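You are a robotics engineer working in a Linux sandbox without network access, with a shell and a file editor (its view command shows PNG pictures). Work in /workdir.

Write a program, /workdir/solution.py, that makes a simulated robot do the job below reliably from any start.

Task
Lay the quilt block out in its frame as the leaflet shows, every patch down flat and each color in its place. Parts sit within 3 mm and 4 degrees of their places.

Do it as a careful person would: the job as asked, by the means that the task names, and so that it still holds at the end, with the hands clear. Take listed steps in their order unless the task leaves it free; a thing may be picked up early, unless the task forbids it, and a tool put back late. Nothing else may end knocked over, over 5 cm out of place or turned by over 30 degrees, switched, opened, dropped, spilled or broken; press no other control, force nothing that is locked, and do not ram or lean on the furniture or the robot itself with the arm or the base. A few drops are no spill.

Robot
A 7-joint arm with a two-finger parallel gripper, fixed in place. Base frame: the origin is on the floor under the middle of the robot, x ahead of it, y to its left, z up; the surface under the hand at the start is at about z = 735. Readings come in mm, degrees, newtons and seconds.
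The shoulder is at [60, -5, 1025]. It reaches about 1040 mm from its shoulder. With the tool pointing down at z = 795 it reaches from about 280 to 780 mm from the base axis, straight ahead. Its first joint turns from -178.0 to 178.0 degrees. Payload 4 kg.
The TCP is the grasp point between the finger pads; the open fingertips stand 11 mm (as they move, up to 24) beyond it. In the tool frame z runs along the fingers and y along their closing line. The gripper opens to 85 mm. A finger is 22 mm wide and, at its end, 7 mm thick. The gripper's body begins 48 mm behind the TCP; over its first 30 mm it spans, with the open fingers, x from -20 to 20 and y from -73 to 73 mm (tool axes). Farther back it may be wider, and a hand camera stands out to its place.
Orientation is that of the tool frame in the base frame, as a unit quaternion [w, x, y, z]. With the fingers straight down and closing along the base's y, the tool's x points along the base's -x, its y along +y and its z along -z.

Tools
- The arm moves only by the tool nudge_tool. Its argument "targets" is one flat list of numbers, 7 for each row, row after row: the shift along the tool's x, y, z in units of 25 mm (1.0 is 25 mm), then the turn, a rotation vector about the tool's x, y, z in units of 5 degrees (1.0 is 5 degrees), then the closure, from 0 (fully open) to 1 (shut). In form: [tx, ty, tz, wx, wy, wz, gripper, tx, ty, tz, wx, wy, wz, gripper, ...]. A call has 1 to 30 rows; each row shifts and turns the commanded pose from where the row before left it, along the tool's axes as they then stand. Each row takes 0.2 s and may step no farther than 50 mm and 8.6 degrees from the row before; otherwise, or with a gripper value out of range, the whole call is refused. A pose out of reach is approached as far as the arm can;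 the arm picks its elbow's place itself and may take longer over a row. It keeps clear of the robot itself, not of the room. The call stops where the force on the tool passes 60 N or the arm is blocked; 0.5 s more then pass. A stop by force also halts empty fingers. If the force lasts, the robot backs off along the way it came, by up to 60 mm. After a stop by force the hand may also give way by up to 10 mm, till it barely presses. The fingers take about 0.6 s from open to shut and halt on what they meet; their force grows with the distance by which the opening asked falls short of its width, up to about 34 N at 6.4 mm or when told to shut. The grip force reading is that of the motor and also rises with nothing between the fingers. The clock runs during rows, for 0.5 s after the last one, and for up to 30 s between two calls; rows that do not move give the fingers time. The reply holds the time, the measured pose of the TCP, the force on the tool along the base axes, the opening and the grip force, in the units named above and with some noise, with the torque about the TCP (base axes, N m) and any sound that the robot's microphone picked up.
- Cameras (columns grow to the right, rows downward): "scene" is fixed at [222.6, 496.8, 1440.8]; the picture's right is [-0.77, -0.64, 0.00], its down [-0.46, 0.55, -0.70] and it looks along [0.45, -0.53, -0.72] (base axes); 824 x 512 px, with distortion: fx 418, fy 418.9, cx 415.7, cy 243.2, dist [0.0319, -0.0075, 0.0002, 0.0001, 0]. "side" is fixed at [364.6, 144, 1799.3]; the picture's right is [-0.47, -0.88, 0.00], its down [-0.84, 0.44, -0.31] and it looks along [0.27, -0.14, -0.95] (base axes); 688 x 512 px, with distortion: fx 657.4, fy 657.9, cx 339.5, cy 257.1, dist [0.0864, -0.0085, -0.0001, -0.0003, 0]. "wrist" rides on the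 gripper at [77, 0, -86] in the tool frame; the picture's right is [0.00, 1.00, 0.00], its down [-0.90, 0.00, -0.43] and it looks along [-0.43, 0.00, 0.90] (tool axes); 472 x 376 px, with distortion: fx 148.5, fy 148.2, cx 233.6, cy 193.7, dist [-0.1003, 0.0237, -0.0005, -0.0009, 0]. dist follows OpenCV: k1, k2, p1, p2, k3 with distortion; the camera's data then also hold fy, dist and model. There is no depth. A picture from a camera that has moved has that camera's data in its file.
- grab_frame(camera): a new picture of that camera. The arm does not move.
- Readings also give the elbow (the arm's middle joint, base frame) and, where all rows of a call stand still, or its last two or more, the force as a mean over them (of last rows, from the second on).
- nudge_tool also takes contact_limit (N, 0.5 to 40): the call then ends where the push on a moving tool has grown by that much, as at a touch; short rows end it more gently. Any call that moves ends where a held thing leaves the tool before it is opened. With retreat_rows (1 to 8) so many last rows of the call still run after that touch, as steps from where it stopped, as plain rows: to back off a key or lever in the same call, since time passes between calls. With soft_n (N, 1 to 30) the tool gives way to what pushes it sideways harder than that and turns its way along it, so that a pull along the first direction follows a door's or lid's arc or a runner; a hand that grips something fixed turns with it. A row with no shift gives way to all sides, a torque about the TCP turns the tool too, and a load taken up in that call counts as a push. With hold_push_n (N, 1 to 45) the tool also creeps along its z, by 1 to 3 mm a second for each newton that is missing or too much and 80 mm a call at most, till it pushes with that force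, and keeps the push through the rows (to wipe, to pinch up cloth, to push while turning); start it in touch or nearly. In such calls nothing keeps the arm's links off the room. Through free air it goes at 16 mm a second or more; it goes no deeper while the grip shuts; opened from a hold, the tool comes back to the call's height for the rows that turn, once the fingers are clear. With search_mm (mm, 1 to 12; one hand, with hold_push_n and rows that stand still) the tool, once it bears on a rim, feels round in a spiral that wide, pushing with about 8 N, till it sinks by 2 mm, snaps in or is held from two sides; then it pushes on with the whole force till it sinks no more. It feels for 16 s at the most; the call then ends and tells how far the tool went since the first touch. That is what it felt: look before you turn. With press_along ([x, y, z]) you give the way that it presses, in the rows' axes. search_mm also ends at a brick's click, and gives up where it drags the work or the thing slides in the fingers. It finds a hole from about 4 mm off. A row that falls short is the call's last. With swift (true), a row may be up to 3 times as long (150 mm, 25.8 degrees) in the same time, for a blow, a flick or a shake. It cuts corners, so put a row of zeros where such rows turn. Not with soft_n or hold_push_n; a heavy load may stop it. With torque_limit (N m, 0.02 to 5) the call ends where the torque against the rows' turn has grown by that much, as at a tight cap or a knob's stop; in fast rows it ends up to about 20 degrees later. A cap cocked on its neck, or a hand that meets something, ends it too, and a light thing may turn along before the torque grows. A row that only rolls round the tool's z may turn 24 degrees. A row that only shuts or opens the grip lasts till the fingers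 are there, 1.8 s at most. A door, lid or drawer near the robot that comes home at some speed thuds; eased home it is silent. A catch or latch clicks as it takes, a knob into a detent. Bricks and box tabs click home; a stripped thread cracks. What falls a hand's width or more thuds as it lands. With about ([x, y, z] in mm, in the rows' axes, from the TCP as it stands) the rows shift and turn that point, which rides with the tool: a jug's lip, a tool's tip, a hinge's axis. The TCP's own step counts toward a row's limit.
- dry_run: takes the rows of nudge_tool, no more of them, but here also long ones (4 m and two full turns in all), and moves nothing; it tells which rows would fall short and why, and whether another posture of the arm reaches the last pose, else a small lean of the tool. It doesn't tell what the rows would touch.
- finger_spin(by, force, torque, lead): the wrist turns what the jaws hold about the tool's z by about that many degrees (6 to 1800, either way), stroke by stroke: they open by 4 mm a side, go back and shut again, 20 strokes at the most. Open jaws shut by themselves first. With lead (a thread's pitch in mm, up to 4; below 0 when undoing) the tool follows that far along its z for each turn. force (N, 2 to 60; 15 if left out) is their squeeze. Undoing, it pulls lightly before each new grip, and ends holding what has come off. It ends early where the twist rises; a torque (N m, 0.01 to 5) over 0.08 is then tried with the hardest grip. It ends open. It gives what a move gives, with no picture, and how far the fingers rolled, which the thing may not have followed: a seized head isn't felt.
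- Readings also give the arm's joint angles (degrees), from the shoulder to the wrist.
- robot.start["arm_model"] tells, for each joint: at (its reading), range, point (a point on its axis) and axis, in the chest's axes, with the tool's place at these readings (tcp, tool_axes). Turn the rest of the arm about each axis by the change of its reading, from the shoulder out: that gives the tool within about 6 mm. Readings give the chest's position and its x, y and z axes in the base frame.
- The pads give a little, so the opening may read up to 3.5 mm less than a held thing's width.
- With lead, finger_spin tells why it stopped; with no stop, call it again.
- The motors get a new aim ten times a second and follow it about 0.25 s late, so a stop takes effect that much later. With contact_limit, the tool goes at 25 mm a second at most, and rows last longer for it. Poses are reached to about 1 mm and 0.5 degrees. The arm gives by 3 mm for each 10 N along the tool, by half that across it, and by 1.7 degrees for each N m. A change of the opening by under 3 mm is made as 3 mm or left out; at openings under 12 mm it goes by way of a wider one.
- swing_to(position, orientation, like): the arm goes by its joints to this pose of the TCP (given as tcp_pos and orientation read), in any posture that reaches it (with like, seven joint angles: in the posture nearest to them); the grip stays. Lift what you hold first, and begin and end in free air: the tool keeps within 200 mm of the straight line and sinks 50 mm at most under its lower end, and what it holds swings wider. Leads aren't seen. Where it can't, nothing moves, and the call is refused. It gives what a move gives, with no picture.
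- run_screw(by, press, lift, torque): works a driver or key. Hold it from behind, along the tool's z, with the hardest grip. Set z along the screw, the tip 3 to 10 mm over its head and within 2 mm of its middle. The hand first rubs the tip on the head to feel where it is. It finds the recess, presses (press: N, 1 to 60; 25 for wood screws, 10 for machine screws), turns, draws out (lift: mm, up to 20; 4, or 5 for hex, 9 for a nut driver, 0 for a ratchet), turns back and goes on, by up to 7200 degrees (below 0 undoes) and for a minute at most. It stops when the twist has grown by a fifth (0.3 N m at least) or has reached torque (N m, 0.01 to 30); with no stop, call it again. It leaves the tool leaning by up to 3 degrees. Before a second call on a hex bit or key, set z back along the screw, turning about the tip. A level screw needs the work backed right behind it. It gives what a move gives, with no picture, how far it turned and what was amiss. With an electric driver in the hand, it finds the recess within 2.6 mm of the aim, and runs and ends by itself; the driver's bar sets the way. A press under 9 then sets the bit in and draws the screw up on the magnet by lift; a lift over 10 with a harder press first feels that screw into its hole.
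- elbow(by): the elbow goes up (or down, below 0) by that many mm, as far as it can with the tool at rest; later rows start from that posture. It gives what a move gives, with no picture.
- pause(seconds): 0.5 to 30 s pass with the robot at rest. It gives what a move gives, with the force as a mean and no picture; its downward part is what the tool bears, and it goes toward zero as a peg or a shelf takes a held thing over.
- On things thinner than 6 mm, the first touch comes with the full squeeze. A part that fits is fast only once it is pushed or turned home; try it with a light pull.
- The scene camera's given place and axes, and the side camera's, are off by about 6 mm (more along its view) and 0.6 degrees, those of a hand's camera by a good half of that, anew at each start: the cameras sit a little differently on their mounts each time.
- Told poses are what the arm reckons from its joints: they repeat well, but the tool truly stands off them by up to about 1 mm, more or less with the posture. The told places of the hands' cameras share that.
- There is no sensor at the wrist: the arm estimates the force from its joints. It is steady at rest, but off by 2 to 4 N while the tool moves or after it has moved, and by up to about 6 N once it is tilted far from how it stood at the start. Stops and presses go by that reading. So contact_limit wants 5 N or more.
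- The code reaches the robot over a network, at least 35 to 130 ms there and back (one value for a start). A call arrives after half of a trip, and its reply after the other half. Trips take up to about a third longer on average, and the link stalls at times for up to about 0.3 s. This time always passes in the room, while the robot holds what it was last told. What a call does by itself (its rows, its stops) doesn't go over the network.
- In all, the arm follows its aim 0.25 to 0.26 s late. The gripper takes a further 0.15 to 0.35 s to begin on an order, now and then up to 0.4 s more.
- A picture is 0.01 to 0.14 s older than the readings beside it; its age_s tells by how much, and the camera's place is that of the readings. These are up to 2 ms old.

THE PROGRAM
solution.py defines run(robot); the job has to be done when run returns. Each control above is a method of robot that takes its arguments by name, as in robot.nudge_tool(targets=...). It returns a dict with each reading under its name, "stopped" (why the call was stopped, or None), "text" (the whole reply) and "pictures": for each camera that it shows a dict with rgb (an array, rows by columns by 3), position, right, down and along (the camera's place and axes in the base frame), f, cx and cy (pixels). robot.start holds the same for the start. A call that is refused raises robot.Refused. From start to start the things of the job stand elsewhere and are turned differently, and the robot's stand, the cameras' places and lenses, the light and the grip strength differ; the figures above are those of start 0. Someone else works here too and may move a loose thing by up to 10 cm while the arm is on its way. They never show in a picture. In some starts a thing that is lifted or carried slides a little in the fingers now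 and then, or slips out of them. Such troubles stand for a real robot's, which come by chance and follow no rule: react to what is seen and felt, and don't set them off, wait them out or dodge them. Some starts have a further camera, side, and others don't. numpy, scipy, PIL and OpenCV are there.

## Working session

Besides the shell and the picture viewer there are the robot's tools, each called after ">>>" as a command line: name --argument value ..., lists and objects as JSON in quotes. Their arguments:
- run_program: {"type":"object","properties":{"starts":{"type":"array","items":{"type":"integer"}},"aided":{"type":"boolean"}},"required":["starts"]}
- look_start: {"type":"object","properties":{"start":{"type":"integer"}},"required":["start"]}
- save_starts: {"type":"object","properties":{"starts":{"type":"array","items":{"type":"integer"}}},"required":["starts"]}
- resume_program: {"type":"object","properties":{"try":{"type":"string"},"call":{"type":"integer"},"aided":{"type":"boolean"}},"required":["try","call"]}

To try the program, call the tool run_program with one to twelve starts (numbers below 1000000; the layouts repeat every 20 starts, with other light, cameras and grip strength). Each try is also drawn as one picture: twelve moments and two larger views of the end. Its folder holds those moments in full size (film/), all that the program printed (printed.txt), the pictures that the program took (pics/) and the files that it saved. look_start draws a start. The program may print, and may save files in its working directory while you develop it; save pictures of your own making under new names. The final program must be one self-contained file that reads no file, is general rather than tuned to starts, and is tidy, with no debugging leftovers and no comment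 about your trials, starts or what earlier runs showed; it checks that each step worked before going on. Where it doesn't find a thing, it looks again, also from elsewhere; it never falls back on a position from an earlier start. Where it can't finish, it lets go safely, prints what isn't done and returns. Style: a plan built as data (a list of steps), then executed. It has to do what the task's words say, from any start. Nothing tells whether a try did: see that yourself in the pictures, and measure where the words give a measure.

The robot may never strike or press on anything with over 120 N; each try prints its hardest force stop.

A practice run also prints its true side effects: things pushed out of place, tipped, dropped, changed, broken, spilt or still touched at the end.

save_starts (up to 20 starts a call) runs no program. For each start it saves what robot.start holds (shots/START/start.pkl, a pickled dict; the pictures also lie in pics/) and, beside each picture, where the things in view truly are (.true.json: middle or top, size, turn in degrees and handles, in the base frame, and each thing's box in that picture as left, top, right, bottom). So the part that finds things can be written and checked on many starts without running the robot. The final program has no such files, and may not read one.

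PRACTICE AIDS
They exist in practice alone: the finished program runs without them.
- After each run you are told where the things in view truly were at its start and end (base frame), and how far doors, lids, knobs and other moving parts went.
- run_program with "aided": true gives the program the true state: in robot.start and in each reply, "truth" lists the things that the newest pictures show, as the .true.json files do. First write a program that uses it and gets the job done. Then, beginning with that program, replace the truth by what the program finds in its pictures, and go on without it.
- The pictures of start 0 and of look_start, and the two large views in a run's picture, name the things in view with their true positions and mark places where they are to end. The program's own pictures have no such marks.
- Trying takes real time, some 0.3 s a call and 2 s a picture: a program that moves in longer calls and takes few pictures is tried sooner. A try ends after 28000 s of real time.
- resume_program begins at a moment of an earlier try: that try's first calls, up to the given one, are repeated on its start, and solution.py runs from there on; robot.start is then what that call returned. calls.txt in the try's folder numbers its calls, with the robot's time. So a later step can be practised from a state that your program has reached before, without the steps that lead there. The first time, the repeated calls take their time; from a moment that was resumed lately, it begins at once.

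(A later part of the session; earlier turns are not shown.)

```bash
cd /workdir/dev; cat p3_find.py
```

```text
# ---------------------------------------------------------------- finding things

TABLE = 735.0                                           # rough height of the work top
WORK_AREA = (330.0, 880.0, -560.0, 560.0)               # x and y range of the search
HUES = {"navy": (98, 40, 0.15, 9), "teal": (185, 45, 0.18, 9),         # hue and its spread,
        "pink": (24, 38, 0.25, 9), "yellow": (-80, 19, 0.42, 9),        # least and most strength
        "wood": (-51, 24, 0.16, 0.9)}
Kind = namedtuple("Kind", "shape colour")


class TopView:
    """A view redrawn as the level plane z seen from above; rows run along x, columns along y."""

    def __init__(self, view, z, area, step):
        x, y = np.meshgrid(np.arange(area[0], area[1], step), np.arange(area[2], area[3], step), indexing="ij")
        self.step, self.points = step, at_height(np.stack([x, y], -1), z)
        slant = np.linalg.norm(self.points[..., :2] - view.eye[:2], axis=-1) / (view.eye[2] - z)
        self.seen = (view.sees(self.points, 3.0) & (slant < 1.6)).astype(np.float32)
        self.rgb = cv2.GaussianBlur(view.sample(view.project(self.points)), (0, 0), 0.7)

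    def stencil(self, outline, yaw, radius):
        half = int(radius / self.step) + 1
        mask = np.zeros((2 * half + 1,) * 2, np.uint8)
        points = (outline @ pose(yaw=yaw)[:2, :2].T / self.step + half)[:, ::-1]
        cv2.fillPoly(mask, [(points * 16).round().astype(np.int32)], 1, shift=4)
        return mask

    def mean(self, values, stencil, weights):
        """The weighted mean of the values under the stencil at every place, and its weight."""
        kernel = stencil.astype(np.float32) / stencil.sum()
        total, share = [cv2.filter2D(v, -1, kernel, borderType=cv2.BORDER_CONSTANT)
                        for v in (values * weights, weights)]
        return total / np.maximum(share, 0.05), share


def likeness(rgb, colour):
    """How much each pixel is of that colour; about 1 more on it than on the grey mat."""
    r, g, b = np.moveaxis(np.log(rgb + 8), -1, 0)
    strength = np.hypot(r - g, b - g)
    if colour == "cream on white":
        return np.clip(np.minimum(r - b - 0.11, 0.36 - r + b) / 0.06, 0, 1) * (strength < 0.25)
    if colour == "cream":
        plain = np.clip((0.32 - strength) / 0.1, 0, 1)
        return plain * (0.6 * np.clip((r - b - 0.02) / 0.14, 0, 1) + 0.5 * np.clip(g - np.median(g), -0.3, 1.2))
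    hue, width, least, most = HUES[colour]
    off = np.abs(wrap(np.degrees(np.arctan2(b - g, r - g)) - hue))
    return (np.clip((width - off) / (0.3 * width), 0, 1)
            * np.clip(np.minimum(strength - least, most - strength) / 0.12, 0, 1))


def grey_balance(view, points):
    """Gains that make the picture grey at most of these points."""
    colours = view.sample(view.project(points))[view.sees(points)] + 1
    gains = np.median(colours.mean(1, keepdims=True) / colours, axis=0)
    return gains / gains.mean()


def find_frame(view, floors):
    """The best match for the wooden rim, tried at these floor heights, and its score."""
    square = np.array([(1, 1), (-1, 1), (-1, -1), (1, -1)])
    best, score = None, 0.0
    for z in floors:
        top = TopView(view, z + RIM, WORK_AREA, 4.0)
        wood = likeness(top.rgb, "wood")
        for yaw in range(-45, 45, 3):
            a, b, c, d = [top.stencil(square * half, yaw, 1.42 * (OUTER + 10))
                          for half in (WALL - 12, WALL, OUTER, OUTER + 10)]
            (rim, share), (beside, _) = [top.mean(wood, s, top.seen) for s in (c - b, d - c + b - a)]
            match = (rim - beside) * np.clip(share / 0.7, 0, 1)
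            if match.max() > score:
                score = match.max()
                best = pose(*top.points.reshape(-1, 3)[match.argmax(), :2], z, yaw)
    return best, score


def find_knobs(view, z, area, step, known):
    """For each place in the area, how much the level z looks like the top of an unknown knob."""
    top = TopView(view, z, area, step)
    wood = likeness(top.rgb, "wood") * ~view.hidden_by(top.points, known, 0)
    disc, inner, outer = [top.stencil(unit(KNOB_EDGE[..., :2].reshape(-1, 2)) * r, 0, 20) for r in (3, 14, 19)]
    return top.mean(wood, disc, top.seen)[0] - 2.5 * top.mean(wood, outer - inner, top.seen)[0]


def find_patches(view, kind, z, area, known=(), slack=5.0, step=2.5):
    """(score, pose) of all that looks like such a patch with its top at about height z.

    The known patches are left out; a knob has to show within slack of where it belongs."""
    shape = SHAPES[kind.shape]
    top = TopView(view, z, area, step)
    like = likeness(top.rgb, kind.colour)
    weights = top.seen * ~view.hidden_by(top.points, known, 0)
    if (like * weights).sum() * step ** 2 < 300:
        return []
    weights *= 1 - 0.9 * likeness(top.rgb, "wood") * (1 - np.clip(like, 0, 1))
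    yaws = np.arange(0, shape.period, 6)
    grow = cv2.getStructuringElement(cv2.MORPH_ELLIPSE, (2 * round(7 / step) + 1,) * 2)
    scores = []
    for yaw in yaws:
        inside = top.stencil(shape.outline, yaw, shape.radius + 10)
        ring = cv2.dilate(inside, grow) - inside
        (own, share), (beside, _) = top.mean(like, inside, weights), top.mean(like, ring, weights)
        scores.append((own - beside) * np.clip(share / 0.7, 0, 1))
    knobs = maximum_filter(find_knobs(view, z + KNOB_HEIGHT, area, step, known), 2 * round(slack / step) + 1)
    best, turn = np.max(scores, axis=0) * np.clip(0.4 + 1.5 * knobs, 0.4, 1), np.argmax(scores, axis=0)
    peaks = np.argwhere((best > 0.22) & (best == maximum_filter(best, round(40 / step))))
    found = [(best[i, j], pose(*top.points[i, j], yaws[turn[i, j]])) for i, j in peaks]
    return sorted(found, key=lambda item: -item[0])


def surface_of(shape):
    """Points all over a patch, their outward normals scaled by area, and which lie on the knob."""
    step = np.sqrt(cv2.contourArea(shape.outline.astype(np.float32)) / 45)
    grid = at_height(step * np.mgrid[-12:13, -12:13].reshape(2, -1).T + (step / 4, 0), 0.0)
    face, up = grid[shape.covers(np.eye(4), grid)], np.array([0, 0, 1.0])
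    parts = [(face, up * step ** 2), (face - THICK * up, -up * step ** 2),
             (shape.pieces[:, 4] - THICK / 2 * up, shape.normals * THICK * 12)]
    plate, ring = sum(len(points) for points, _ in parts), KNOB_EDGE[:, 4] * [1, 1, 0]
    parts += [(ring + z * up, unit(ring) * 32) for z in (5, 13)] + [(0.6 * ring[::2] + KNOB_HEIGHT * up, up * 22)]
    points, normals = [np.concatenate(part) for part in zip(*[np.broadcast_arrays(*part) for part in parts])]
    return points, normals, np.arange(len(points)) >= plate


class Evidence:
    """What one view says for and against a patch of this kind being seen near a place.

    A colour that the frame or a known patch would show there anyway says nothing."""

    def __init__(self, view, kind, place, others):
        top = TopView(view, place[2], (place[0] - 120, place[0] + 120, place[1] - 120, place[1] + 120), 1.0)
        self.eye, self.corner = view.eye, top.points[0, 0]
        eye, points = [apply(np.linalg.inv(others.frame), p) for p in (view.eye, top.points)]
        out = [np.abs(eye + (points - eye) * (z - eye[2]) / (points[..., 2:] - eye[2]))[..., :2].max(-1)
               for z in (RIM, 0, -FLOOR)]
        rim = (np.max(out[:2], 0) > WALL - 2) & (np.min(out, 0) < OUTER + 2)
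        knobs = np.any([rim] + [view.behind_knob(top.points, T, 1.5) for _, T in others.patches], 0)
        like, wood = likeness(top.rgb, kind.colour), likeness(top.rgb, "wood")
        if kind.colour == "cream":
            like = np.maximum(likeness(top.rgb, "cream on white"), np.clip(1.7 * like, 0, 1) * (out[0] > WALL))
        alike = [(shape, T) for shape, T in others.patches if shape.name == kind.shape or kind.colour in ("teal", "pink")]
        plate = np.minimum(2 * like - 1, 1 - view.hidden_by(top.points, alike, 1))
        knob = 2 * np.minimum(2 * wood - 1, 1 - knobs)
        self.maps = np.float32([np.maximum(plate, wood * ~rim - 1), knob, np.maximum(knob, 2 * like - 2)]) * top.seen

    def blurred(self, by):
        return np.stack([cv2.GaussianBlur(layer, (0, 0), by) for layer in self.maps])

    def weigh(self, maps, surface, poses):
        """For each pose: the evidence under the patch's image, and that image's area."""
        points, normals, on_knob = surface
        turn, shift = np.float32(poses[:, :3, :3]), np.float32(poses[:, :3, 3] - self.eye)
        rays = np.float32(points) @ turn.swapaxes(1, 2) + shift[:, None]
        cells = rays[..., :2] * ((self.corner[2] - self.eye[2]) / rays[..., 2:]) + (self.eye - self.corner)[:2] + 0.5
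        i, j = np.moveaxis(np.clip(cells, 0, maps.shape[1] - 1).astype(int), -1, 0)
        facing = ((shift / shift[:, 2:])[:, None] @ turn)[:, 0]
        areas = np.maximum(facing @ normals.T, 0)
        return (maps[on_knob * (1 + (facing[:, 2:] < 0)), i, j] * areas).sum(1), areas.sum(1)


class Relief:
    """The height of the mat, the frame and the known patches round a place."""

    def __init__(self, place, others):
        self.corner = np.round(place[:2]) - 150
        self.heights = np.full((300, 300), others.frame[2, 3] - FLOOR, np.float32)
        square = np.array([(1, 1), (-1, 1), (-1, -1), (1, -1)])
        parts = [(others.frame, at_height(OUTER * square, RIM)), (others.frame, at_height(WALL * square, 0))]
        parts += [(T, at_height(shape.outline, 0)) for shape, T in others.patches]
        for T, outline in parts + [(T, KNOB_EDGE[:, 4]) for _, T in others.patches]:
            points = apply(T, outline)
            cv2.fillPoly(self.heights, [(points[:, 1::-1] - self.corner[::-1]).round().astype(np.int32)], points[0, 2])

    def gap(self, points):
        """How far each point is over what lies under it."""
        i, j = np.moveaxis(np.clip(points[..., :2] - self.corner + 0.5, 0, 299).astype(int), -1, 0)
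        return points[..., 2] - self.heights[i, j]


def find_any_way_up(views, kind, place, others):
    """The pose of a patch near this place, whichever way up it is, and how well it shows (up to 1)."""
    shape, rng = SHAPES[kind.shape], np.random.default_rng(0)
    surface, evidence = surface_of(shape), [Evidence(view, kind, place, others) for view in views]
    middle, mat, relief = surface[0].mean(0), others.frame[2, 3] - FLOOR, Relief(place, others)

    def weigh(turns, middles):
        poses = np.tile(np.eye(4), (len(middles), 1, 1))
        poses[:, :3, :3], poses[:, :3, 3] = turns.as_matrix(), middles - turns.apply(middle)
        found, area = np.sum([e.weigh(layers, surface, poses) for e, layers in zip(evidence, maps)], 0)
        gaps = relief.gap(surface[0] @ poses[:, :3, :3].swapaxes(1, 2) + poses[:, None, :3, 3])
        unreal = np.clip(-gaps - 1.5, 0, 3).sum(1) + np.maximum(gaps.min(1) - 3, 0)
        return found + 0.15 * area - 40 * unreal, found / area, poses

    maps = [e.blurred(3.0) for e in evidence]
    turns = Rotation.from_euler("ZXY", rng.uniform(-1, 1, (40000, 3)) * [180, 35, 180], degrees=True)
    middles = rng.uniform(-1, 1, (40000, 3)) * [35, 35, 20] + [*place[:2], mat + 22]
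    score = weigh(turns, middles)[0]
    for keep, blur, reach in ((400, 3.0, 5.0), (150, 2.0, 3.0), (40, 1.0, 1.5), (12, 0.7, 0.7)):
        best = np.argsort(-score)[:keep]
        maps, turns, middles = [e.blurred(blur) for e in evidence], turns[best], middles[best]
        for _ in range(12):
            each = np.arange(keep).repeat(12)
            noise = rng.normal(0, reach, (len(each), 6)) * (rng.random((len(each), 6)) < 0.5)
            noise[::12] = 0
            turns = turns[each] * Rotation.from_rotvec(noise[:, 3:] * [1.5, 5, 1.5], degrees=True)
            middles = middles[each] + noise[:, :3]
            score, quality, poses = weigh(turns, middles)
            best = score.reshape(keep, 12).argmax(1) + 12 * np.arange(keep)
            turns, middles, score, quality, poses = turns[best], middles[best], score[best], quality[best], poses[best]
    return poses[score.argmax()], quality[score.argmax()]
```

```bash
cd /workdir/dev; cat p4_arm.py
```

```text
# ---------------------------------------------------------------- the arm

DOWN = np.diag([-1.0, 1.0, -1.0, 1.0])
FULL_OPENING, READY_OPENING = 85.0, 25.0
TOUCH = 6.0                                             # newtons


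class Setback(Exception):
    """A step did not work out, and may be tried again."""


def tool_pose(x, y, z, yaw, lean=0.0):
    """Fingers down; at yaw 180 the camera is on the far side, and a lean below 0 raises it."""
    return pose(x, y, z, yaw) @ turned([0, -lean, 0]) @ DOWN


def heading_of(T):
    return np.degrees(np.arctan2(-T[..., 0, 1], T[..., 1, 1]))


def raised(T, by):
    return shifted(T, [0, 0, by])


class Arm:
    """Moves the tool between poses, and keeps track of the pose that it was last told."""

    def __init__(self, robot):
        self.robot = robot
        self.read(robot.start)
        self.aim, self.closure = self.pose, 1 - min(self.width, FULL_OPENING) / FULL_OPENING
        self.wound = False                              # whether a joint may be at its limit
        model = robot.start["arm_model"]
        joints = np.array(model["point"], float)
        self.shoulder = np.array(robot.start["chest position"]) + [joints[1][0], 0, joints[1][2]]
        self.stretch = np.linalg.norm(joints[3] - joints[1]) + np.linalg.norm(joints[5] - joints[3]) - 16
        self.hand = np.linalg.norm(model["tcp"] - joints[5])

    def read(self, reply):
        w, x, y, z = reply["orientation"]
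        self.pose = pose(*reply["tcp_pos"])
        self.pose[:3, :3] = Rotation.from_quat([x, y, z, w]).as_matrix()
        self.width, self.roll = reply["width"], reply["joint angles"][-1]

    def bearing(self, points):
        return np.degrees(np.arctan2(points[..., 1] - self.shoulder[1], points[..., 0] - self.shoulder[0]))

    def twist(self, T):
        """About how far the last joint stands from the middle of its range at these poses."""
        return wrap(heading_of(T) - self.bearing(T[..., :3, 3]) - 180)

    def overreach(self, T):
        wrist = T[..., :3, 3] - self.hand * T[..., :3, 2]
        return np.linalg.norm(wrist - self.shoulder, axis=-1) - self.stretch

    def path(self, target, step):
        """Poses from the aim to the target, turning the way that the last joint allows."""
        start = self.aim
        yaw = self.bearing(start[:3, 3]) + 180 + self.roll + wrap(self.twist(start) - self.roll)
        end_yaw = self.bearing(target[:3, 3]) + 180 + self.twist(target)
        upright = pose(yaw=-yaw) @ start
        lean = difference(pose(yaw=-end_yaw) @ target, upright)[3:]
        shift = target[:3, 3] - start[:3, 3]
        rows = max(np.linalg.norm(shift) / step, (abs(end_yaw - yaw) + np.linalg.norm(lean)) / 8.0, 0.01)
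        speeds = np.ones(int(np.ceil(rows))) if rows < 2 else np.r_[0.5, np.ones(int(np.ceil(rows)) - 1), 0.5]
        for share in np.cumsum(speeds) / speeds.sum():
            T = pose(yaw=yaw + share * (end_yaw - yaw)) @ turned(share * lean) @ upright
            T[:3, 3] = start[:3, 3] + share * shift
            yield T

    def send(self, poses, **options):
        """Runs through the poses and tells why it was stopped, if it was."""
        for first in range(0, len(poses), 30):
            rows = []
            for T in poses[first:first + 30]:
                change = difference(np.linalg.inv(self.aim) @ T, np.eye(4))
                rows += [*(change[:3] / 25), *(change[3:] / 5), self.closure]
                self.aim = T
            reply = self.robot.nudge_tool(targets=[float(v) for v in rows], **options)
            self.read(reply)
            if reply["stopped"]:
                return reply["stopped"]
        return None

    def move(self, *targets, step=40.0):
        """Moves through free air, pausing at each target, and comes to rest at the last."""
        start, poses = self.aim, []
        for target in targets:
            poses += [*self.path(target, step), target]
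            self.aim = target
        self.aim = start
        stopped = self.send(poses + [target])
        error = difference(self.pose, target)
        if stopped or np.abs(error).max() > 4:
            self.aim, self.wound = self.pose, not stopped
            raise Setback(stopped or "the arm fell short of a pose")
        self.aim = shifted(target, 0.25 * error[:3], 0.25 * error[3:])

    def feel(self, target, step):
        """Moves straight to the target until it touches something; tells whether it did."""
        start = self.aim
        stopped = self.send(list(self.path(target, step)), contact_limit=TOUCH)
        if stopped:
            way = unit(target[:3, 3] - start[:3, 3])
            self.aim = shifted(target, way * (way @ (self.pose[:3, 3] - target[:3, 3])))
            if "force" not in stopped:
                raise Setback(stopped)
        return bool(stopped)

    def unwind(self, target, least):
        """Rises to the least height and swings to the target with the elbow up and the wrist straight."""
        if self.pose[2, 3] < least:
            self.send(list(self.path(raised(self.aim, least + 10 - self.aim[2, 3]), 25.0)))
        x, y, z, w = Rotation.from_matrix(target[:3, :3]).as_quat().tolist()
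        posture = [float(self.bearing(target[:3, 3])), 25.0, 0.0, 85.0, 0.0, 70.0, float(self.twist(target))]
        self.read(self.robot.swing_to(position=target[:3, 3].tolist(), orientation=[w, x, y, z], like=posture))
        self.aim, self.wound = self.pose, False

    def fingers(self, opening):
        self.closure = 1 - opening / FULL_OPENING
        self.send([self.aim])

    def holds(self):
        return self.closure == 1 and self.width > THICK - 2


# ---------------------------------------------------------------- planning a patch's move

TIP_GAP, HALF_GRIP = 3.5, 7.0                           # fingertips over the patch; half their hold
CRUISE = 50.0                                           # from a grip on the mat up to free air
Grasp = namedtuple("Grasp", "cost grip goal")

GRASP_YAWS, GRASP_LEANS = np.array([(yaw, lean) for yaw in range(0, 360, 5) for lean in range(-28, 29, 4)]).T
GRASPS = np.array([tool_pose(0, 0, TIP_GAP + HALF_GRIP + FINGER_HALF_WIDTH * abs(np.sin(np.radians(lean))), yaw, lean)
                   @ pose(z=HALF_GRIP - FINGER_REACH) for yaw, lean in zip(GRASP_YAWS, GRASP_LEANS)])


def finger_room(tools, obstacles):
    """How near the open fingers come to the obstacles, rows of x, y, z and radius."""
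    near = obstacles[np.linalg.norm(obstacles[:, :2] - tools[0, :2, 3], axis=1) < 70]
    local = (near[None, :, :3] - tools[:, None, :3, 3]) @ tools[:, :3, :3]
    aside = np.maximum(np.abs(local[..., :2]) - [FINGER_HALF_WIDTH, READY_OPENING / 2 + FINGER_THICK + 3], 0)
    room = np.linalg.norm(aside, axis=-1) - near[:, 3]
    return np.where(local[..., 2] < FINGER_REACH + 1, room, 99.0).min(1, initial=99.0)


def awkwardness(arm, patch, obstacles):
    """For every grasp of the patch at this pose, how ill it suits the arm and the fingers."""
    tools = patch @ GRASPS
    beyond = np.maximum(arm.overreach(tools), arm.overreach(pose(z=CRUISE) @ tools))
    twist, room = np.abs(arm.twist(tools)), finger_room(tools, obstacles)
    forward, sideways = np.degrees(np.arcsin(tools[:, 2, :2].T))
    return (np.where(beyond > 0, 100 + beyond, 0) + (np.maximum(twist - 110, 0) / 28) ** 2 + 30 * (twist > 170)
            + 0.4 * np.maximum(4 - room, 0) ** 2 + 40 * (room < 1)
            + np.maximum(0.075 * forward, -0.15 * forward) + (sideways / 8) ** 2)


def plan_grasp(arm, shape, start, goals, obstacles):
    """The best way to hold the patch both at the start and at one of these like goals."""
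    cost = awkwardness(arm, start, obstacles)
    if shape.name in ("arch", "curve"):                 # shutting along its length centres it
        cost += np.minimum((wrap(GRASP_YAWS, 180) / 10) ** 2, 8)
    options = []
    for goal in goals:
        total = cost + awkwardness(arm, goal, obstacles)
        total += np.abs(arm.twist(start @ GRASPS) - arm.twist(goal @ GRASPS)) / 200
        options.append(Grasp(total.min(), np.linalg.inv(GRASPS[total.argmin()]), goal))
    return min(options, key=lambda option: option.cost)


def plan_righting(arm, shape, T):
    """How to help up a patch that has tipped over.

    Gives the tool's pose and opening for the grasp, and its turn from the plain downward pose
    for letting go, so that the patch falls knob up or at least comes to lie better."""
    back = pose(z=-FINGER_REACH)
    if tilt_of(T) > 130:
        across = shape.outline[np.abs(shape.outline[:, 1]) < FINGER_HALF_WIDTH, 0]
        tip = apply(T, np.array([(across.min() + across.max()) / 2, 0, 3]))
        tools = [tool_pose(*tip, yaw_of(T) + turn) @ back for turn in (90, -90)]
        return min(tools, key=lambda tool: abs(arm.twist(tool))), min(np.ptp(across) + 18, FULL_OPENING), [32, 0, 0]
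    yaw, overhang = np.degrees(np.arctan2(T[1, 2], T[0, 2])), np.clip(tilt_of(T) - 90, -25, 22)
    tip = apply(T, np.array([0, 0, FINGER_HALF_WIDTH + TIP_GAP + 0.2 * abs(tilt_of(T) - 90 - overhang)]))
    tool = tool_pose(*tip, yaw + 180, overhang) @ back @ pose(z=4)
    if abs(arm.twist(tool)) < 160 and arm.overreach(raised(tool, CRUISE)) < 0:
        return tool, READY_OPENING + 3, [0, 45, 0]
    return tool_pose(*tip, yaw, -overhang) @ back @ pose(z=4), READY_OPENING + 3, [0, 0, 90]


class Room:
    """The free room in the frame between the patches laid so far, in the frame's own axes."""
    STEP, HALF = 0.2, 130.0

    def __init__(self, patches):
        free = np.zeros((round(2 * self.HALF / self.STEP),) * 2, np.uint8)
        walls = WALL * np.array([(1, 1), (-1, 1), (-1, -1), (1, -1)])
        for outline, value in [(walls, 1)] + [(apply(T, at_height(s.outline, 0))[:, :2], 0) for s, T in patches]:
            cv2.fillPoly(free, [((outline[:, ::-1] + self.HALF) / self.STEP * 16).astype(np.int32)], value, shift=4)
        inside, outside = [cv2.distanceTransform(m, cv2.DIST_L2, 5) for m in (free, 1 - free)]
        self.distance = (inside - outside) * self.STEP

    def clearance(self, shape, T, shifts=np.zeros(2)):
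        points = apply(T, at_height(shape.outline, 0))[:, :2] + shifts[..., None, :]
        cells = np.clip(((points + self.HALF) / self.STEP).round().astype(int), 0, len(self.distance) - 1)
        return self.distance[cells[..., 0], cells[..., 1]].min(-1)

    def entry(self, shape, goal, blocked):
        """Where near its goal the patch is likeliest to go down, given the poses where it did not."""
        grid = np.arange(-7, 7.1, 0.25)
        shifts = np.stack(np.meshgrid(grid, grid), -1)
        distance = np.linalg.norm(shifts, axis=-1)
        errors = np.exp(-distance / 0.6)
        for T in blocked:
            errors *= 0.05 + (self.clearance(shape, T, shifts) < 0.2)
        fits = (self.clearance(shape, goal, shifts) > 0).astype(float)
        chance = cv2.filter2D(fits, -1, errors / errors.sum(), borderType=cv2.BORDER_CONSTANT)
        return shifted(goal, [*shifts.reshape(-1, 2)[np.argmax(chance - 0.01 * distance)], 0])
```

```bash
cd /workdir/dev; sed -n 1,300p p5_job.py
```

```text
# ---------------------------------------------------------------- the leaflet

Slot = namedtuple("Slot", "name kind quarter")
CORNERS, SIDES = ("far left", "near left", "near right", "far right"), ("far", "left", "near", "right")

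LEAFLET = [                                             # its steps 2 to 6; its top is the far side
    ("corner square", CORNERS, ("teal", "pink", "teal", "pink")),
    ("arch", SIDES, ("navy",) * 4),
    ("curve", SIDES, ("cream",) * 4),
    ("triangle", CORNERS, ("pink", "teal", "pink", "teal")),
    ("large square", ("middle",), ("yellow",)),
]
STAGES = [[Slot(f"{place} {colour} {shape}", Kind(shape, colour), quarter)
           for quarter, (place, colour) in enumerate(zip(places, colours))] for shape, places, colours in LEAFLET]
SLOTS = [slot for stage in STAGES for slot in stage]
SPREAD = {"corner square": 0.7, "arch": 0.7, "curve": 0.9, "triangle": 0.85, "large square": 0.0}
SNUG = {"corner square": 0.3, "arch": 0.3}              # how far these are pushed on against the rim
TOLERANCE, TURN_TOLERANCE = 3.0, 4.0


def place_of(slot, spread=0.0):
    """A patch's pose in the frame; spread moves it outward, into the play along the rim."""
    shape = SHAPES[slot.kind.shape]
    return pose(yaw=90 * slot.quarter) @ pose(*(shape.knob + spread * shape.outward), THICK)


def goal_of(slot):
    """Where a patch is put: a little outward, which leaves room for those that follow."""
    return place_of(slot, SPREAD[slot.kind.shape])


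def offset(shape, T, ref):
    """The level distance and the turn between two poses of a patch."""
    return np.linalg.norm(T[:2, 3] - ref[:2, 3]), abs(wrap(yaw_of(T) - yaw_of(ref), shape.period))


def rise(shape, T):
    """How far the highest point of a patch at this pose in the frame is over where it should be."""
    return apply(T, at_height(shape.outline, 0))[:, 2].max() - THICK


def level(T, z):
    return pose(T[0, 3], T[1, 3], z, yaw_of(T))


def in_place(slot, T, margin=0.0):
    distance, angle = offset(SHAPES[slot.kind.shape], T, place_of(slot))
    return distance < TOLERANCE - margin and angle < TURN_TOLERANCE - margin


def crowding(slot, T):
    """How far a patch at this pose in the frame reaches beyond its goal into others' room."""
    shape, goal = SHAPES[slot.kind.shape], goal_of(slot)
    points, normals = shape.pieces[:, ::8].reshape(-1, 3), shape.normals.repeat(2, axis=0)
    relative = np.linalg.inv(goal) @ T
    moved = apply(relative @ pose(yaw=wrap(yaw_of(relative), shape.period) - yaw_of(relative)), points) - points
    return (moved * normals).sum(1)[normals[:, :2] @ shape.outward < 0.1].max() * shape.outward.any()


# ---------------------------------------------------------------- the job

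Patch = namedtuple("Patch", "kind pose")
Hold = namedtuple("Hold", "grip goal home lifted")      # its pose in the hand, in the frame, on the mat
LOOK_HEIGHT = 168.0                                     # of the camera over the mat
LYING = (6, 6, 0.3, 0.1, 0.1, 6)                        # how far a fit may leave its prior
LOOSE = (6, 6, 6, 6, 6, 6)


def around(point, half):
    return point[0] - half, point[0] + half, point[1] - half, point[1] + half


class Job:
    def __init__(self, robot):
        self.robot, self.arm = robot, Arm(robot)
        self.tool_in_camera = np.linalg.inv(camera_pose(robot.start["pictures"]["wrist"])) @ self.arm.pose
        self.mount, self.balance = np.zeros(9), np.ones(3)
        self.frame = pose(z=TABLE + 23)                 # the middle of its floor
        self.frame_lost = False
        self.loose = []                                 # patches still to lay
        self.laid = {}                                  # slot: pose in the frame
        self.held = None
        self.mistaken = []                              # places where a patch seemed to be, and was not

    # ---- looking

    @property
    def mat(self):
        return self.frame[2, 3] - FLOOR

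    def look(self):
        picture = self.robot.grab_frame(camera="wrist")["pictures"]["wrist"]
        return View(picture, self.tool_in_camera, self.arm.width, self.mount, self.balance)

    def look_down(self, point, height=LOOK_HEIGHT, turn=0.0):
        """A picture from straight above the point, or from as near to that as the arm reaches."""
        camera = np.linalg.inv(self.tool_in_camera)[:3, 3]
        yaw = self.arm.bearing(np.asarray(point, float)) + 180 + turn
        tool = tool_pose(point[0], point[1], self.mat + height, yaw) @ pose(-camera[0], 0, -camera[2])
        while self.arm.overreach(tool) > 0:
            tool = shifted(tool, 5 * unit((self.arm.shoulder - tool[:3, 3]) * [1, 1, 0]))
        self.travel(tool)
        return self.look()

    def in_free_air(self, tool):
        """That pose, raised as far as it takes to carry a patch over the tops of all knobs."""
        return raised(tool, max(0.0, self.mat + THICK + TIP_GAP + FINGER_REACH + CRUISE - tool[2, 3]))

    def travel(self, target):
        above = self.in_free_air(self.arm.aim)
        self.arm.move(*([above] if above[2, 3] > self.arm.aim[2, 3] + 8 else []), target)

    def unwind(self):
        self.arm.unwind(tool_pose(500, 0, self.mat + 270, 180), self.mat + 170)

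    def patches_laid(self, but=None):
        return [(SHAPES[slot.kind.shape], self.frame @ T) for slot, T in self.laid.items() if slot != but]

    def patches_known(self, but=None):
        return self.patches_laid() + [(SHAPES[p.kind.shape], p.pose) for p in self.loose if p is not but]

    def others(self, patches=()):
        return Others(self.frame, list(patches))

    def obstacles(self, but):
        """The rim and the knobs of all other patches, as rows of x, y, z and radius."""
        rows = [[*apply(T, np.array([0, 0, z])), KNOB_RADIUS]
                for _, T in self.patches_known(but) for z in (KNOB_HEIGHT / 2, KNOB_HEIGHT)]
        rim = apply(self.frame, RIM_EDGE[:, ::4].reshape(-1, 3))
        return np.array(rows + [[*point, 0.0] for point in rim])

    def over_frame(self, T, margin=0.0):
        return np.abs((np.linalg.inv(self.frame) @ T)[:2, 3]).max() < OUTER + margin

    # ---- the frame

    def search_frame(self, floors):
        """Looks over the work area from ever new places until the frame is seen."""
        for point in [(640, 0), (640, 250), (640, -250), (480, 0), (480, 300), (480, -300), (760, 0)]:
            view = self.look_down(point, 320)
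            view.image *= np.float32(grey_balance(view, TopView(view, self.mat, WORK_AREA, 10).points))
            found, score = find_frame(view, floors)
            if score > 0.45:
                self.frame = found
                fit = fit_frame(view, found, (10, 10, 0.3 + np.ptp(floors) / 6, 0.2, 0.2, 5), (6, 4, 2), self.patches_laid())
                if fit.count > 25:
                    return fit.pose
        raise Setback("the frame is not to be seen")

    def calibrate(self):
        """Finds the frame and adjusts the camera's mount and colours to it."""
        self.arm.fingers(READY_OPENING)
        self.frame = self.search_frame(TABLE + np.arange(-22, 70, 15))
        x, y, z = self.frame[:3, 3]
        views = []
        for height, turn in ((130, 0), (60, 100), (45, 30), (60, -40), (50, -110)):
            self.travel(tool_pose(x, y, z + height, self.arm.bearing(self.frame[:3, 3]) + 180 + turn))
            views.append(self.look())
        mount, frame, share = calibrate(views, self.frame)
        if share < 0.85:
            raise Setback("the frame's seams are not clear in the pictures")
        self.balance = self.balance * grey_balance(views[0], apply(frame, RIM_EDGE * [1.25, 1.25, 0] - [0, 0, FLOOR]))
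        self.mount, self.frame = mount, frame
        print('calibrated', mount.round(3), frame[:3, 3].round(2), difference(frame, pose())[3:].round(2), share, self.balance)  # DEV

    def feel_floor(self):
        """Touches the frame's floor: its height is the one thing that the camera cannot settle."""
        self.find_frame_again()
        x, y, z = self.frame[:3, 3]
        above = tool_pose(x, y, z + FINGER_REACH + 18, self.arm.bearing(self.frame[:3, 3]) + 180)
        self.arm.fingers(2 * KNOB_RADIUS + 2)
        self.travel(raised(above, 30))
        self.track_frame(self.look())
        self.arm.move(above)
        touched = self.arm.feel(raised(above, -36), 1.5)
        change = self.arm.pose[2, 3] - FINGER_REACH - z
        self.arm.move(raised(above, 25))
        self.arm.fingers(READY_OPENING)
        if not touched or abs(change) > 15:
            raise Setback("the frame's floor is not where it was seen")
        self.frame = raised(self.frame, change)
        self.mount[:3] -= change * self.tool_in_camera[:3, 2]
        print('floor', change, self.frame[2, 3], self.mount[:3])  # DEV

    def find_frame_again(self):
        if self.frame_lost:
            self.frame = level(self.search_frame([self.frame[2, 3]]), self.frame[2, 3])
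            self.track_frame(self.look_down(self.frame[:2, 3], 200), slack=4)
            self.frame_lost = False

    def track_frame(self, view, others=(), slack=1):
        """The frame's pose as this view has it, which takes out the arm's error there."""
        sigma = (0.6 * slack, 0.6 * slack, 0.4, 0.1, 0.1, 0.3 * slack)
        fit = fit_frame(view, self.frame, sigma, (4 + slack, 2), self.patches_laid() + list(others))
        print('    frame', difference(fit.pose, self.frame).round(2), round(fit.share, 2), fit.count, fit.expected)  # DEV
        if fit.share < 0.5 and fit.expected >= 6:
            self.frame_lost = True
            raise Setback("the frame is not where it was")
        change = difference(fit.pose, self.frame)
        self.frame = shifted(self.frame, change[:3] * [1, 1, 0], change[3:] * [0, 0, 1])
        return fit.pose

    # ---- finding patches

    def missing(self):
        """The kinds of patch that are still needed but whose places are not known."""
        return Counter(s.kind for s in SLOTS if s not in self.laid) - Counter(p.kind for p in self.loose)

    def accept(self, seen):
        """Takes the best of these (quality, patch) sightings for the patches that are missing."""
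        for _, patch in sorted(seen, key=lambda item: -item[0]):
            apart = all(np.linalg.norm(patch.pose[:2, 3] - T[:2, 3]) > 18 for _, T in self.patches_known())
            if apart and patch.kind in self.missing():
                self.loose.append(patch)

    def sightings(self, view, kind, z, area, known):
        """What looks like such a patch at about this height, on the mat or in the white frame."""
        if kind.colour == "cream" and z > self.frame[2, 3]:
            kind = kind._replace(colour="cream on white")
        return find_patches(view, kind, z, area, known, 12)

    def spot_on_mat(self, view, kind):
        for score, T in find_patches(view, kind, self.mat + THICK, around(view.eye, 260))[:10]:
            if not self.over_frame(T, 8):
                fit = fit_patch([view], SHAPES[kind.shape], T, LYING, (4, 2), self.others())
                if score > 0.4 and fit.share > 0.75 and fit.count >= 7:
                    yield score + fit.share, Patch(kind, fit.pose)

    def spot_astray(self, view, kind):
        """Sightings of a patch that may lie in the frame or on other things."""
        for up in (4, FLOOR + 4):
            found = self.sightings(view, kind, self.mat + THICK + up, around(view.eye, 220), self.patches_known())
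            for score, T in found[:4]:
                print('      astray', kind, up, score, T[:3, 3], yaw_of(T))  # DEV
                if (up > FLOOR) == self.over_frame(T, 8):
                    doubt = sum(np.linalg.norm(T[:2, 3] - place[:2]) < 25 for place in self.mistaken)
                    yield score * 0.6 ** doubt - np.linalg.norm(T[:2, 3] - view.eye[:2]) / 2000, Patch(kind, T)

    def survey(self):
        """Finds the patches that are still to be laid, looking from more places while any is missing."""
        self.loose, views, seen = [], [], []
        kinds = list(self.missing())
        spots = [(15, 290), (15, -290), (15, 0), (-130, -330), (-130, 0), (-130, 330), (110, 400), (110, -400)]
        if self.arm.aim[1, 3] < self.frame[1, 3]:
            spots = [(x, -y) for x, y in spots]
        for spot in spots:
            views.append(self.look_down(self.frame[:2, 3] + spot, 260))
            seen += [sighting for kind in kinds for sighting in self.spot_on_mat(views[-1], kind)]
            self.loose = []
            self.accept(seen)
            if self.missing() and len(views) in (3, 6, 8):
                least = 0.4 if len(views) == 3 else 0.25
                self.accept([sighting for kind in self.missing() for view in views
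                             for sighting in self.spot_astray(view, kind) if sighting[0] > least])
            if not self.missing():
                break
        for k, T in sorted(self.loose, key=lambda i: i[0]): print('  loose', ' '.join(k), T[:3, 3].round(1), round(yaw_of(T), 1))  # DEV

    def lies_near_goal(self, slot, T):
        """Whether a patch at this pose lies flat in the frame, a short slide from its goal."""
        shape, here = SHAPES[slot.kind.shape], np.linalg.inv(self.frame) @ T
        distance, angle = offset(shape, here, goal_of(slot))
        return distance < 6 and angle < 6 and abs(rise(shape, here)) < 2

    def plan_move(self, slot, patch, T):
        shape = SHAPES[slot.kind.shape]
        goals = [self.frame @ goal_of(slot) @ pose(yaw=spin) for spin in range(0, 360, shape.period)]
        if self.lies_near_goal(slot, T):
            goals = [min(goals, key=lambda goal: abs(wrap(yaw_of(goal) - yaw_of(T))))]
        return plan_grasp(self.arm, shape, T, goals, self.obstacles(patch))

    def choose(self, slot):
        """The patch for this slot: one that has strayed, else what suits all slots of its kind best."""
        if slot.kind in self.missing():
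            self.survey()
        patches = [patch for patch in self.loose if patch.kind == slot.kind]
        slots = [s for s in SLOTS if s.kind == slot.kind and s not in self.laid]
        if not patches:
            raise Setback("no such patch is to be seen")
        strays = [patch for patch in patches if patch.pose[2, 3] > self.mat + THICK + 2]
        if strays:
            return min(strays, key=lambda patch: np.linalg.norm((patch.pose - self.frame @ goal_of(slot))[:2, 3]))
        costs = np.array([[self.plan_move(s, patch, patch.pose).cost for patch in patches] for s in slots])
        costs[slots.index(slot)] -= 1000
        rows, columns = linear_sum_assignment(costs)
        return patches[columns[list(rows).index(slots.index(slot))]]

    def lying_flat(self, views, shape, fit, others):
        """The pose of a patch if this fit has it flat on the mat or the frame's floor, else None."""
        T, ground = fit.pose, self.frame[2, 3] if self.over_frame(fit.pose) else self.mat
        if fit.share > 0.7 and tilt_of(T) < 6 and -5 < T[2, 3] - THICK - ground < (3.5 if tilt_of(T) < 2 else 2):
            return fit_patch(views, shape, level(T, ground + THICK), LYING, (3, 2), others).pose
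        return None

    def examine(self, slot, patch):
        """Looks at a patch from above and from the grasping side. Gives its pose and the grasp if it lies flat."""
        shape, others, z = SHAPES[slot.kind.shape], self.others(self.patches_known(patch)), patch.pose[2, 3]
        views = [self.look_down(patch.pose[:2, 3], z - THICK - self.mat + LOOK_HEIGHT)]
```

```bash
cd /workdir/dev; sed -n 300,600p p5_job.py
```

```text
        views = [self.look_down(patch.pose[:2, 3], z - THICK - self.mat + LOOK_HEIGHT)]
        found = self.sightings(views[0], slot.kind, z, around(patch.pose[:2, 3], 100), others.patches)
        found = [T for _, T in found if np.linalg.norm(T[:2, 3] - patch.pose[:2, 3]) < 25]
        rough = max((fit_patch(views, shape, T, LYING, (4, 2), others) for T in found[:1] + [patch.pose]),
                    key=lambda fit: fit.share)
        print('  above', len(found), round(rough.share, 2))  # DEV
        if rough.share < (0.5 if found else 0.8):
            return None, None
        grasp = self.plan_move(slot, patch, rough.pose)
        self.travel(raised(rough.pose @ np.linalg.inv(grasp.grip), CRUISE))
        views.append(self.look())
        fit = fit_patch(views, shape, rough.pose, LOOSE, (5, 3, 2), others)
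        print('  examine', fit.pose[:3, 3], round(tilt_of(fit.pose), 1), round(fit.share, 2), fit.count)  # DEV
        T = self.lying_flat(views, shape, fit, others)
        if T is None or min(fit_patch([view], shape, fit.pose, (0.3,) * 6, (2,), others).share for view in views) < 0.4:
            return None, None
        if np.abs(difference(T, rough.pose)).max() > 2:
            grasp = self.plan_move(slot, patch, T)
        print('  grasp', round(grasp.cost, 1), 'lean', round(180 - tilt_of(grasp.grip)), 'twist', self.arm.twist(self.arm.aim).round(), 'at', T[:3, 3], 'from above', difference(T, rough.pose))  # DEV
        return T, grasp

    def study(self, patch):
        """Looks at a patch from all round. Gives its pose, whichever way up it lies."""
        shape, others, place = SHAPES[patch.kind.shape], self.others(self.patches_known()), patch.pose[:3, 3]
        far, side = np.clip(self.frame[0, 3] + 140 - place[0], 0, 100), 90 if place[1] < 0 else -90
        views = [self.look_down(place[:2] + shift, 195, turn) for shift, turn in
                 (((0, 100), 0), ((0, 0), 0), ((0, -100), 0), ((-100, 0), side), ((far, 0), side))]
        T, quality = find_any_way_up(views, patch.kind, place, others)
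        print('  study', T[:3, 3], 'tilt', round(tilt_of(T)), 'quality', round(quality, 2))  # DEV
        if quality < 0.15:
            self.mistaken.append(place)
            raise Setback("the patch is no longer where it was")
        if tilt_of(T) < 50:
            fit = fit_patch(views, shape, T, (3, 3, 3, 6, 6, 4), (4, 3, 2), others)
            print('  refined', fit.pose[:3, 3], 'tilt', round(tilt_of(fit.pose)), round(fit.share, 2))  # DEV
            T = fit.pose if fit.share > 0.6 else T
        return T

    # ---- moving a patch

    def grip(self, tool, way, T, slack=0.0):
        """Comes to the tool's pose along that way and shuts the fingers. Gives the patch's pose in the hand."""
        self.arm.move(shifted(tool, -24 * way))
        if self.arm.feel(tool, 4.0) and np.linalg.norm(difference(self.arm.pose, tool)[:3]) > slack:
            raise Setback("the fingers met something on their way down")
        self.arm.fingers(0)
        print('  width', self.arm.width, difference(self.arm.pose, tool))  # DEV
        if not self.arm.holds():
            raise Setback("the fingers did not find the patch")
        return np.linalg.inv(self.arm.pose) @ T

    def take(self, slot, patch):
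        """Grips a patch that lies flat by its knob; any other is first laid flat on the mat."""
        T, grasp = self.examine(slot, patch)
        if T is None:
            self.rescue(slot, patch._replace(pose=self.study(patch)))
            raise Setback("the patch did not lie flat and has to be taken anew")
        grip = self.grip(T @ np.linalg.inv(grasp.grip), -T[:3, 2], T)
        grip[1, 3] = 0.0
        if abs(self.arm.width - 2 * KNOB_RADIUS) > 4:
            raise Setback("the fingers did not find the knob")
        self.held = Hold(grip, np.linalg.inv(self.frame) @ grasp.goal, None if self.over_frame(T, 8) else T,
                         not all(self.lies_near_goal(slot, seen) for seen in (T, patch.pose)))

    def rescue(self, slot, patch):
        """Moves a patch that lies askew or has tipped over to a free part of the mat, and helps it up."""
        shape, T, home = SHAPES[patch.kind.shape], patch.pose, None
        if tilt_of(T) < 50:
            tool, way = T @ np.linalg.inv(self.plan_move(slot, patch, T).grip), -T[:3, 2]
        else:
            tool, opening, turn = plan_righting(self.arm, shape, T)
            way, spot = tool[:3, 2], self.free_spot(T)
            home = tool_pose(0, 0, 0, self.arm.bearing(spot) + 180) @ turned(turn) @ np.linalg.inv(tool) @ T
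            home[:3, 3] = [*spot, self.mat - (surface_of(shape)[0] @ home[2, :3]).min()]
            self.arm.fingers(opening)
            print('  righting', turn, opening, 'twist', self.arm.twist(tool), 'to tilt', tilt_of(home), spot)  # DEV
        above = shifted(tool, -24 * way)
        self.travel(raised(above, CRUISE - 10))
        self.held = Hold(self.grip(tool, way, T, 4.0), None, home, True)
        self.arm.move(raised(self.arm.aim, CRUISE + 20), step=15)
        self.put_back(CRUISE + 25)

    def follow_slip(self, view, shape):
        """Corrects the grip if the view shows the held patch clearly shifted or turned in the fingers."""
        prior, heading = view.tool @ self.held.grip, heading_of(view.tool)
        still, moved = [fit_patch([view], shape, prior, sigma, reaches, self.others(), False, heading=heading)
                        for sigma, reaches in (((0.3, 0.3, 0.1, 0.1, 0.1, 0.2), (2,)), ((4, 0.5, 0.1, 0.1, 0.1, 8), (7, 4, 2)))]
        ax = np.kron(np.eye(2), pose(yaw=-heading)[:3, :3])  # DEV
        print('    held still', (ax @ difference(still.pose, prior))[[0, 1, 5]], round(still.share, 2), still.count, 'moved', (ax @ difference(moved.pose, prior))[[0, 1, 5]], round(moved.share, 2), moved.count)  # DEV
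        if moved.share > max(0.5, still.share + 0.27):
            print('    SLIP')  # DEV
            self.held = self.held._replace(grip=np.linalg.inv(view.tool) @ moved.pose)

    def frame_under_hand(self, view, shape):
        return self.track_frame(view, [(shape, view.tool @ self.held.grip)])

    def lower(self, slot):
        """Lowers the held patch into free room beside its goal. Gives the frame's pose as the hand has it."""
        shape, goal = SHAPES[slot.kind.shape], self.held.goal
        room, blocked = Room([(SHAPES[s.kind.shape], T) for s, T in self.laid.items()]), []
        self.travel(raised(self.frame @ room.entry(shape, goal, blocked) @ np.linalg.inv(self.held.grip), CRUISE - FLOOR))
        view = self.look()
        self.follow_slip(view, shape)
        frame = self.frame_under_hand(view, shape)
        for seated in (1.3, 1.5, 1.8, 2.0):
            entry = room.entry(shape, goal, blocked)
            tool = frame @ entry @ np.linalg.inv(self.held.grip)
            self.arm.move(raised(tool, 10), step=12)
            self.arm.feel(raised(tool, -3), 1.5)
            here = np.linalg.inv(frame) @ self.arm.pose @ self.held.grip
            print('  touch', 'entry', (entry - goal)[:2, 3], room.clearance(shape, entry).round(2), 'off', difference(here, entry), room.clearance(shape, here).round(2))  # DEV
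            if here[2, 3] < THICK + seated:
                return frame
            blocked.append(here)
            self.arm.move(raised(self.arm.aim, 8))
            if here[2, 3] > THICK + 2 and room.clearance(shape, here) > 2:
                break
        self.put_back()
        raise Setback("the patch does not go down")

    def slide(self, slot, frame):
        """Slides the held patch just over the floor to its goal and lets go."""
        push = place_of(slot, SNUG.get(slot.kind.shape, 0.0)) - place_of(slot)
        here, goal = self.arm.pose @ self.held.grip, frame @ shifted(self.held.goal, push[:3, 3])
        tool = level(goal, 0) @ np.linalg.inv(level(here, 0)) @ self.arm.pose
        self.arm.move(raised(self.arm.pose, 1.2), raised(tool, 0.7), step=1.5)
        self.laid[slot] = level(np.linalg.inv(frame) @ self.arm.pose @ self.held.grip, THICK)
        print('  slid', difference(self.laid[slot], self.held.goal), 'z', (self.arm.pose - tool)[2, 3].round(2))  # DEV
        self.release()

    def release(self):
        """Opens the fingers, no wider than needed, and takes them up into free air."""
        if self.arm.closure == 1:
            self.arm.fingers(min(self.arm.width + 10, FULL_OPENING))
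        self.held = None
        if self.arm.wound:
            self.unwind()
        self.arm.move(self.in_free_air(self.arm.aim), step=15)
        self.arm.fingers(READY_OPENING)

    def free_spot(self, near):
        """A roomy place on the mat, not far from that pose."""
        taken = np.concatenate([apply(self.frame, RIM_EDGE[:, 4] * [k, k, 1]) for k in (0.5, 1)]
                               + [apply(T, shape.pieces[:, 4]) for shape, T in self.patches_known()])[:, :2]
        spots = self.frame[:2, 3] + np.mgrid[-90:71:10, -380:381:10].reshape(2, -1).T
        room = np.linalg.norm(spots[:, None] - taken, axis=-1).min(1)
        return spots[np.argmax(np.minimum(room, 80) - 0.01 * np.linalg.norm(spots - near[:2, 3], axis=1))]

    def put_back(self, height=CRUISE):
        """Sets the held patch down at its place on the mat, or else on the nearest free part of it."""
        here, home = self.arm.aim @ self.held.grip, self.held.home
        if home is None:
            home = pose(*self.free_spot(here), self.mat + THICK, yaw_of(here))
        tool = home @ np.linalg.inv(self.held.grip)
        self.travel(raised(tool, height))
        self.arm.move(raised(tool, 25))
        self.arm.feel(raised(tool, -5), 2.0)
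        self.release()

    def check(self, slot):
        """Measures a laid patch from where the hand is and from straight above. Gives how far it stands up."""
        shape, T = SHAPES[slot.kind.shape], self.laid[slot]
        views = [self.look(), self.look_down(apply(self.frame, T[:3, 3]), LOOK_HEIGHT + FLOOR)]
        seen = self.track_frame(views[1])
        for view in views:
            view.anchor(seen, self.frame)
        others = self.others(self.patches_laid(slot))
        flat = fit_patch(views, shape, self.frame @ T, LYING, (5, 3, 2), others)
        free = fit_patch(views, shape, flat.pose, (6, 6, 4, 2, 2, 6), (3, 2), others)
        here, freely = [np.linalg.inv(self.frame) @ fit.pose for fit in (flat, free)]
        print('  check', difference(here, T)[[0, 1, 5]], round(flat.share, 2), 'free', difference(free.pose, flat.pose)[2:5], round(free.share, 2), 'rise %.1f' % rise(shape, freely), 'OFF', difference(here, place_of(slot))[:2], np.round(offset(shape, here, place_of(slot)), 2), 'crowd', round(crowding(slot, here), 2))  # DEV
        if max(flat.share, free.share) < 0.5:
            del self.laid[slot]
            raise Setback("the patch is not where it was put")
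        self.laid[slot] = level(here, THICK)
        return rise(shape, freely) if free.count >= flat.count else 0.0

    def strike_off(self, slot, up):
        self.loose.append(Patch(slot.kind, raised(self.frame @ self.laid.pop(slot), up if up > 3 else 0)))

    def lay(self, slot):
        """Lays one patch, and corrects it while it crowds the others, stands up or is near its limits."""
        if slot in self.laid:
            return
        print(slot.name)  # DEV
        self.find_frame_again()
        for crowd, height, margin in ((0.9, 3.0, 0.7), (1.1, 3.5, 0.7), (1.4, 4.5, 0.5), (np.inf, 4.5, 0.3)):
            if not self.held:
                patch = self.choose(slot)
                self.loose = [other for other in self.loose if other is not patch]
                self.take(slot, patch)
            self.slide(slot, self.lower(slot) if self.held.lifted
                       else self.frame_under_hand(self.look(), SHAPES[slot.kind.shape]))
            up = self.check(slot)
            if in_place(slot, self.laid[slot], margin) and crowding(slot, self.laid[slot]) < crowd and up < height:
                return
            self.strike_off(slot, up)
        raise Setback("the patch does not stay in its place")

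    def inspect(self):
        """Looks over all laid patches, measures the doubtful ones closely and strikes off those that are out."""
        self.find_frame_again()
        view = self.look_down(self.frame[:2, 3] + (20, 0), 220)
        view.anchor(self.track_frame(view), self.frame)
        doubtful = []
        for slot, T in self.laid.items():
            shape = SHAPES[slot.kind.shape]
            fit = fit_patch([view], shape, self.frame @ T, LYING, (4, 2), self.others(self.patches_laid(slot)))
            here = np.linalg.inv(self.frame) @ fit.pose
            print('  inspect %-30s' % slot.name, difference(here, T)[[0, 1, 5]], round(fit.share, 2), fit.count, 'OFF', difference(here, place_of(slot))[:2], np.round(offset(shape, here, place_of(slot)), 2))  # DEV
            if fit.share < 0.5 or not in_place(slot, level(here, THICK), 0.6):
                doubtful.append(slot)
        for slot in doubtful:
            self.look_down(apply(self.frame, self.laid[slot][:3, 3]) + [-30, 0, 0], LOOK_HEIGHT - 20)
            up = self.check(slot)
            if up > 4.5 or not in_place(slot, self.laid[slot], 0.3):
                self.strike_off(slot, up)
                raise Setback(f"the {slot.name} is out of place")

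    def clear(self):
        """Lets go of what the hand still holds and takes it clear of the work."""
        if self.held:
            self.put_back()
        self.travel(raised(self.arm.aim, max(0.0, self.mat + 160 - self.arm.aim[2, 3])))

    def recover(self):
        """After a setback: lets go of all but a patch on its way to the frame, and frees the arm."""
        if not (self.held and self.held.lifted and self.arm.holds()):
            self.release()
        if self.arm.wound:
            self.unwind()
        if self.held and self.held.goal is None:
            self.put_back(CRUISE + 25)


# ---------------------------------------------------------------- the plan

Step = namedtuple("Step", "name action arguments")
TRIES = 10


def make_plan():
    plan = [Step("bring the arm to the front", Job.unwind, ()), Step("find the frame", Job.calibrate, ()),
            Step("feel the frame's floor", Job.feel_floor, ()), Step("find the patches", Job.survey, ())]
    for stage in STAGES:
        plan += [Step(f"lay the {slot.name}", Job.lay, (slot,)) for slot in stage]
        plan.append(Step(f"inspect the block after each {stage[0].kind.shape} is laid", Job.inspect, ()))
    return plan


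def execute(job, plan):
    """Runs the steps in order, going back to any patch that was struck off. Gives the steps left."""
    failures, index, upset = Counter(), 0, False
    while index < len(plan) and failures[index] < TRIES:
        try:
            if upset:
                job.recover()
            plan[index].action(job, *plan[index].arguments)
            index, upset = index + 1, False
        except (Setback, job.robot.Refused) as setback:
            print(f"Setback in '{plan[index].name}': {setback}")
            failures[index], upset = failures[index] + 1, True
            index = next((i for i, step in enumerate(plan[:index])
                          if step.action is Job.lay and step.arguments[0] not in job.laid), index)
    return plan[index:]


def run(robot):
    job = Job(robot)
    left = execute(job, make_plan())
    for action in (job.recover, job.clear):
        try:
            action()
        except (Setback, robot.Refused) as setback:
            print(f"Setback in clearing the hand: {setback}")
    for step in left:
        print("Not done:", step.name)
    if not left:
        print("The quilt block is laid out.")
```

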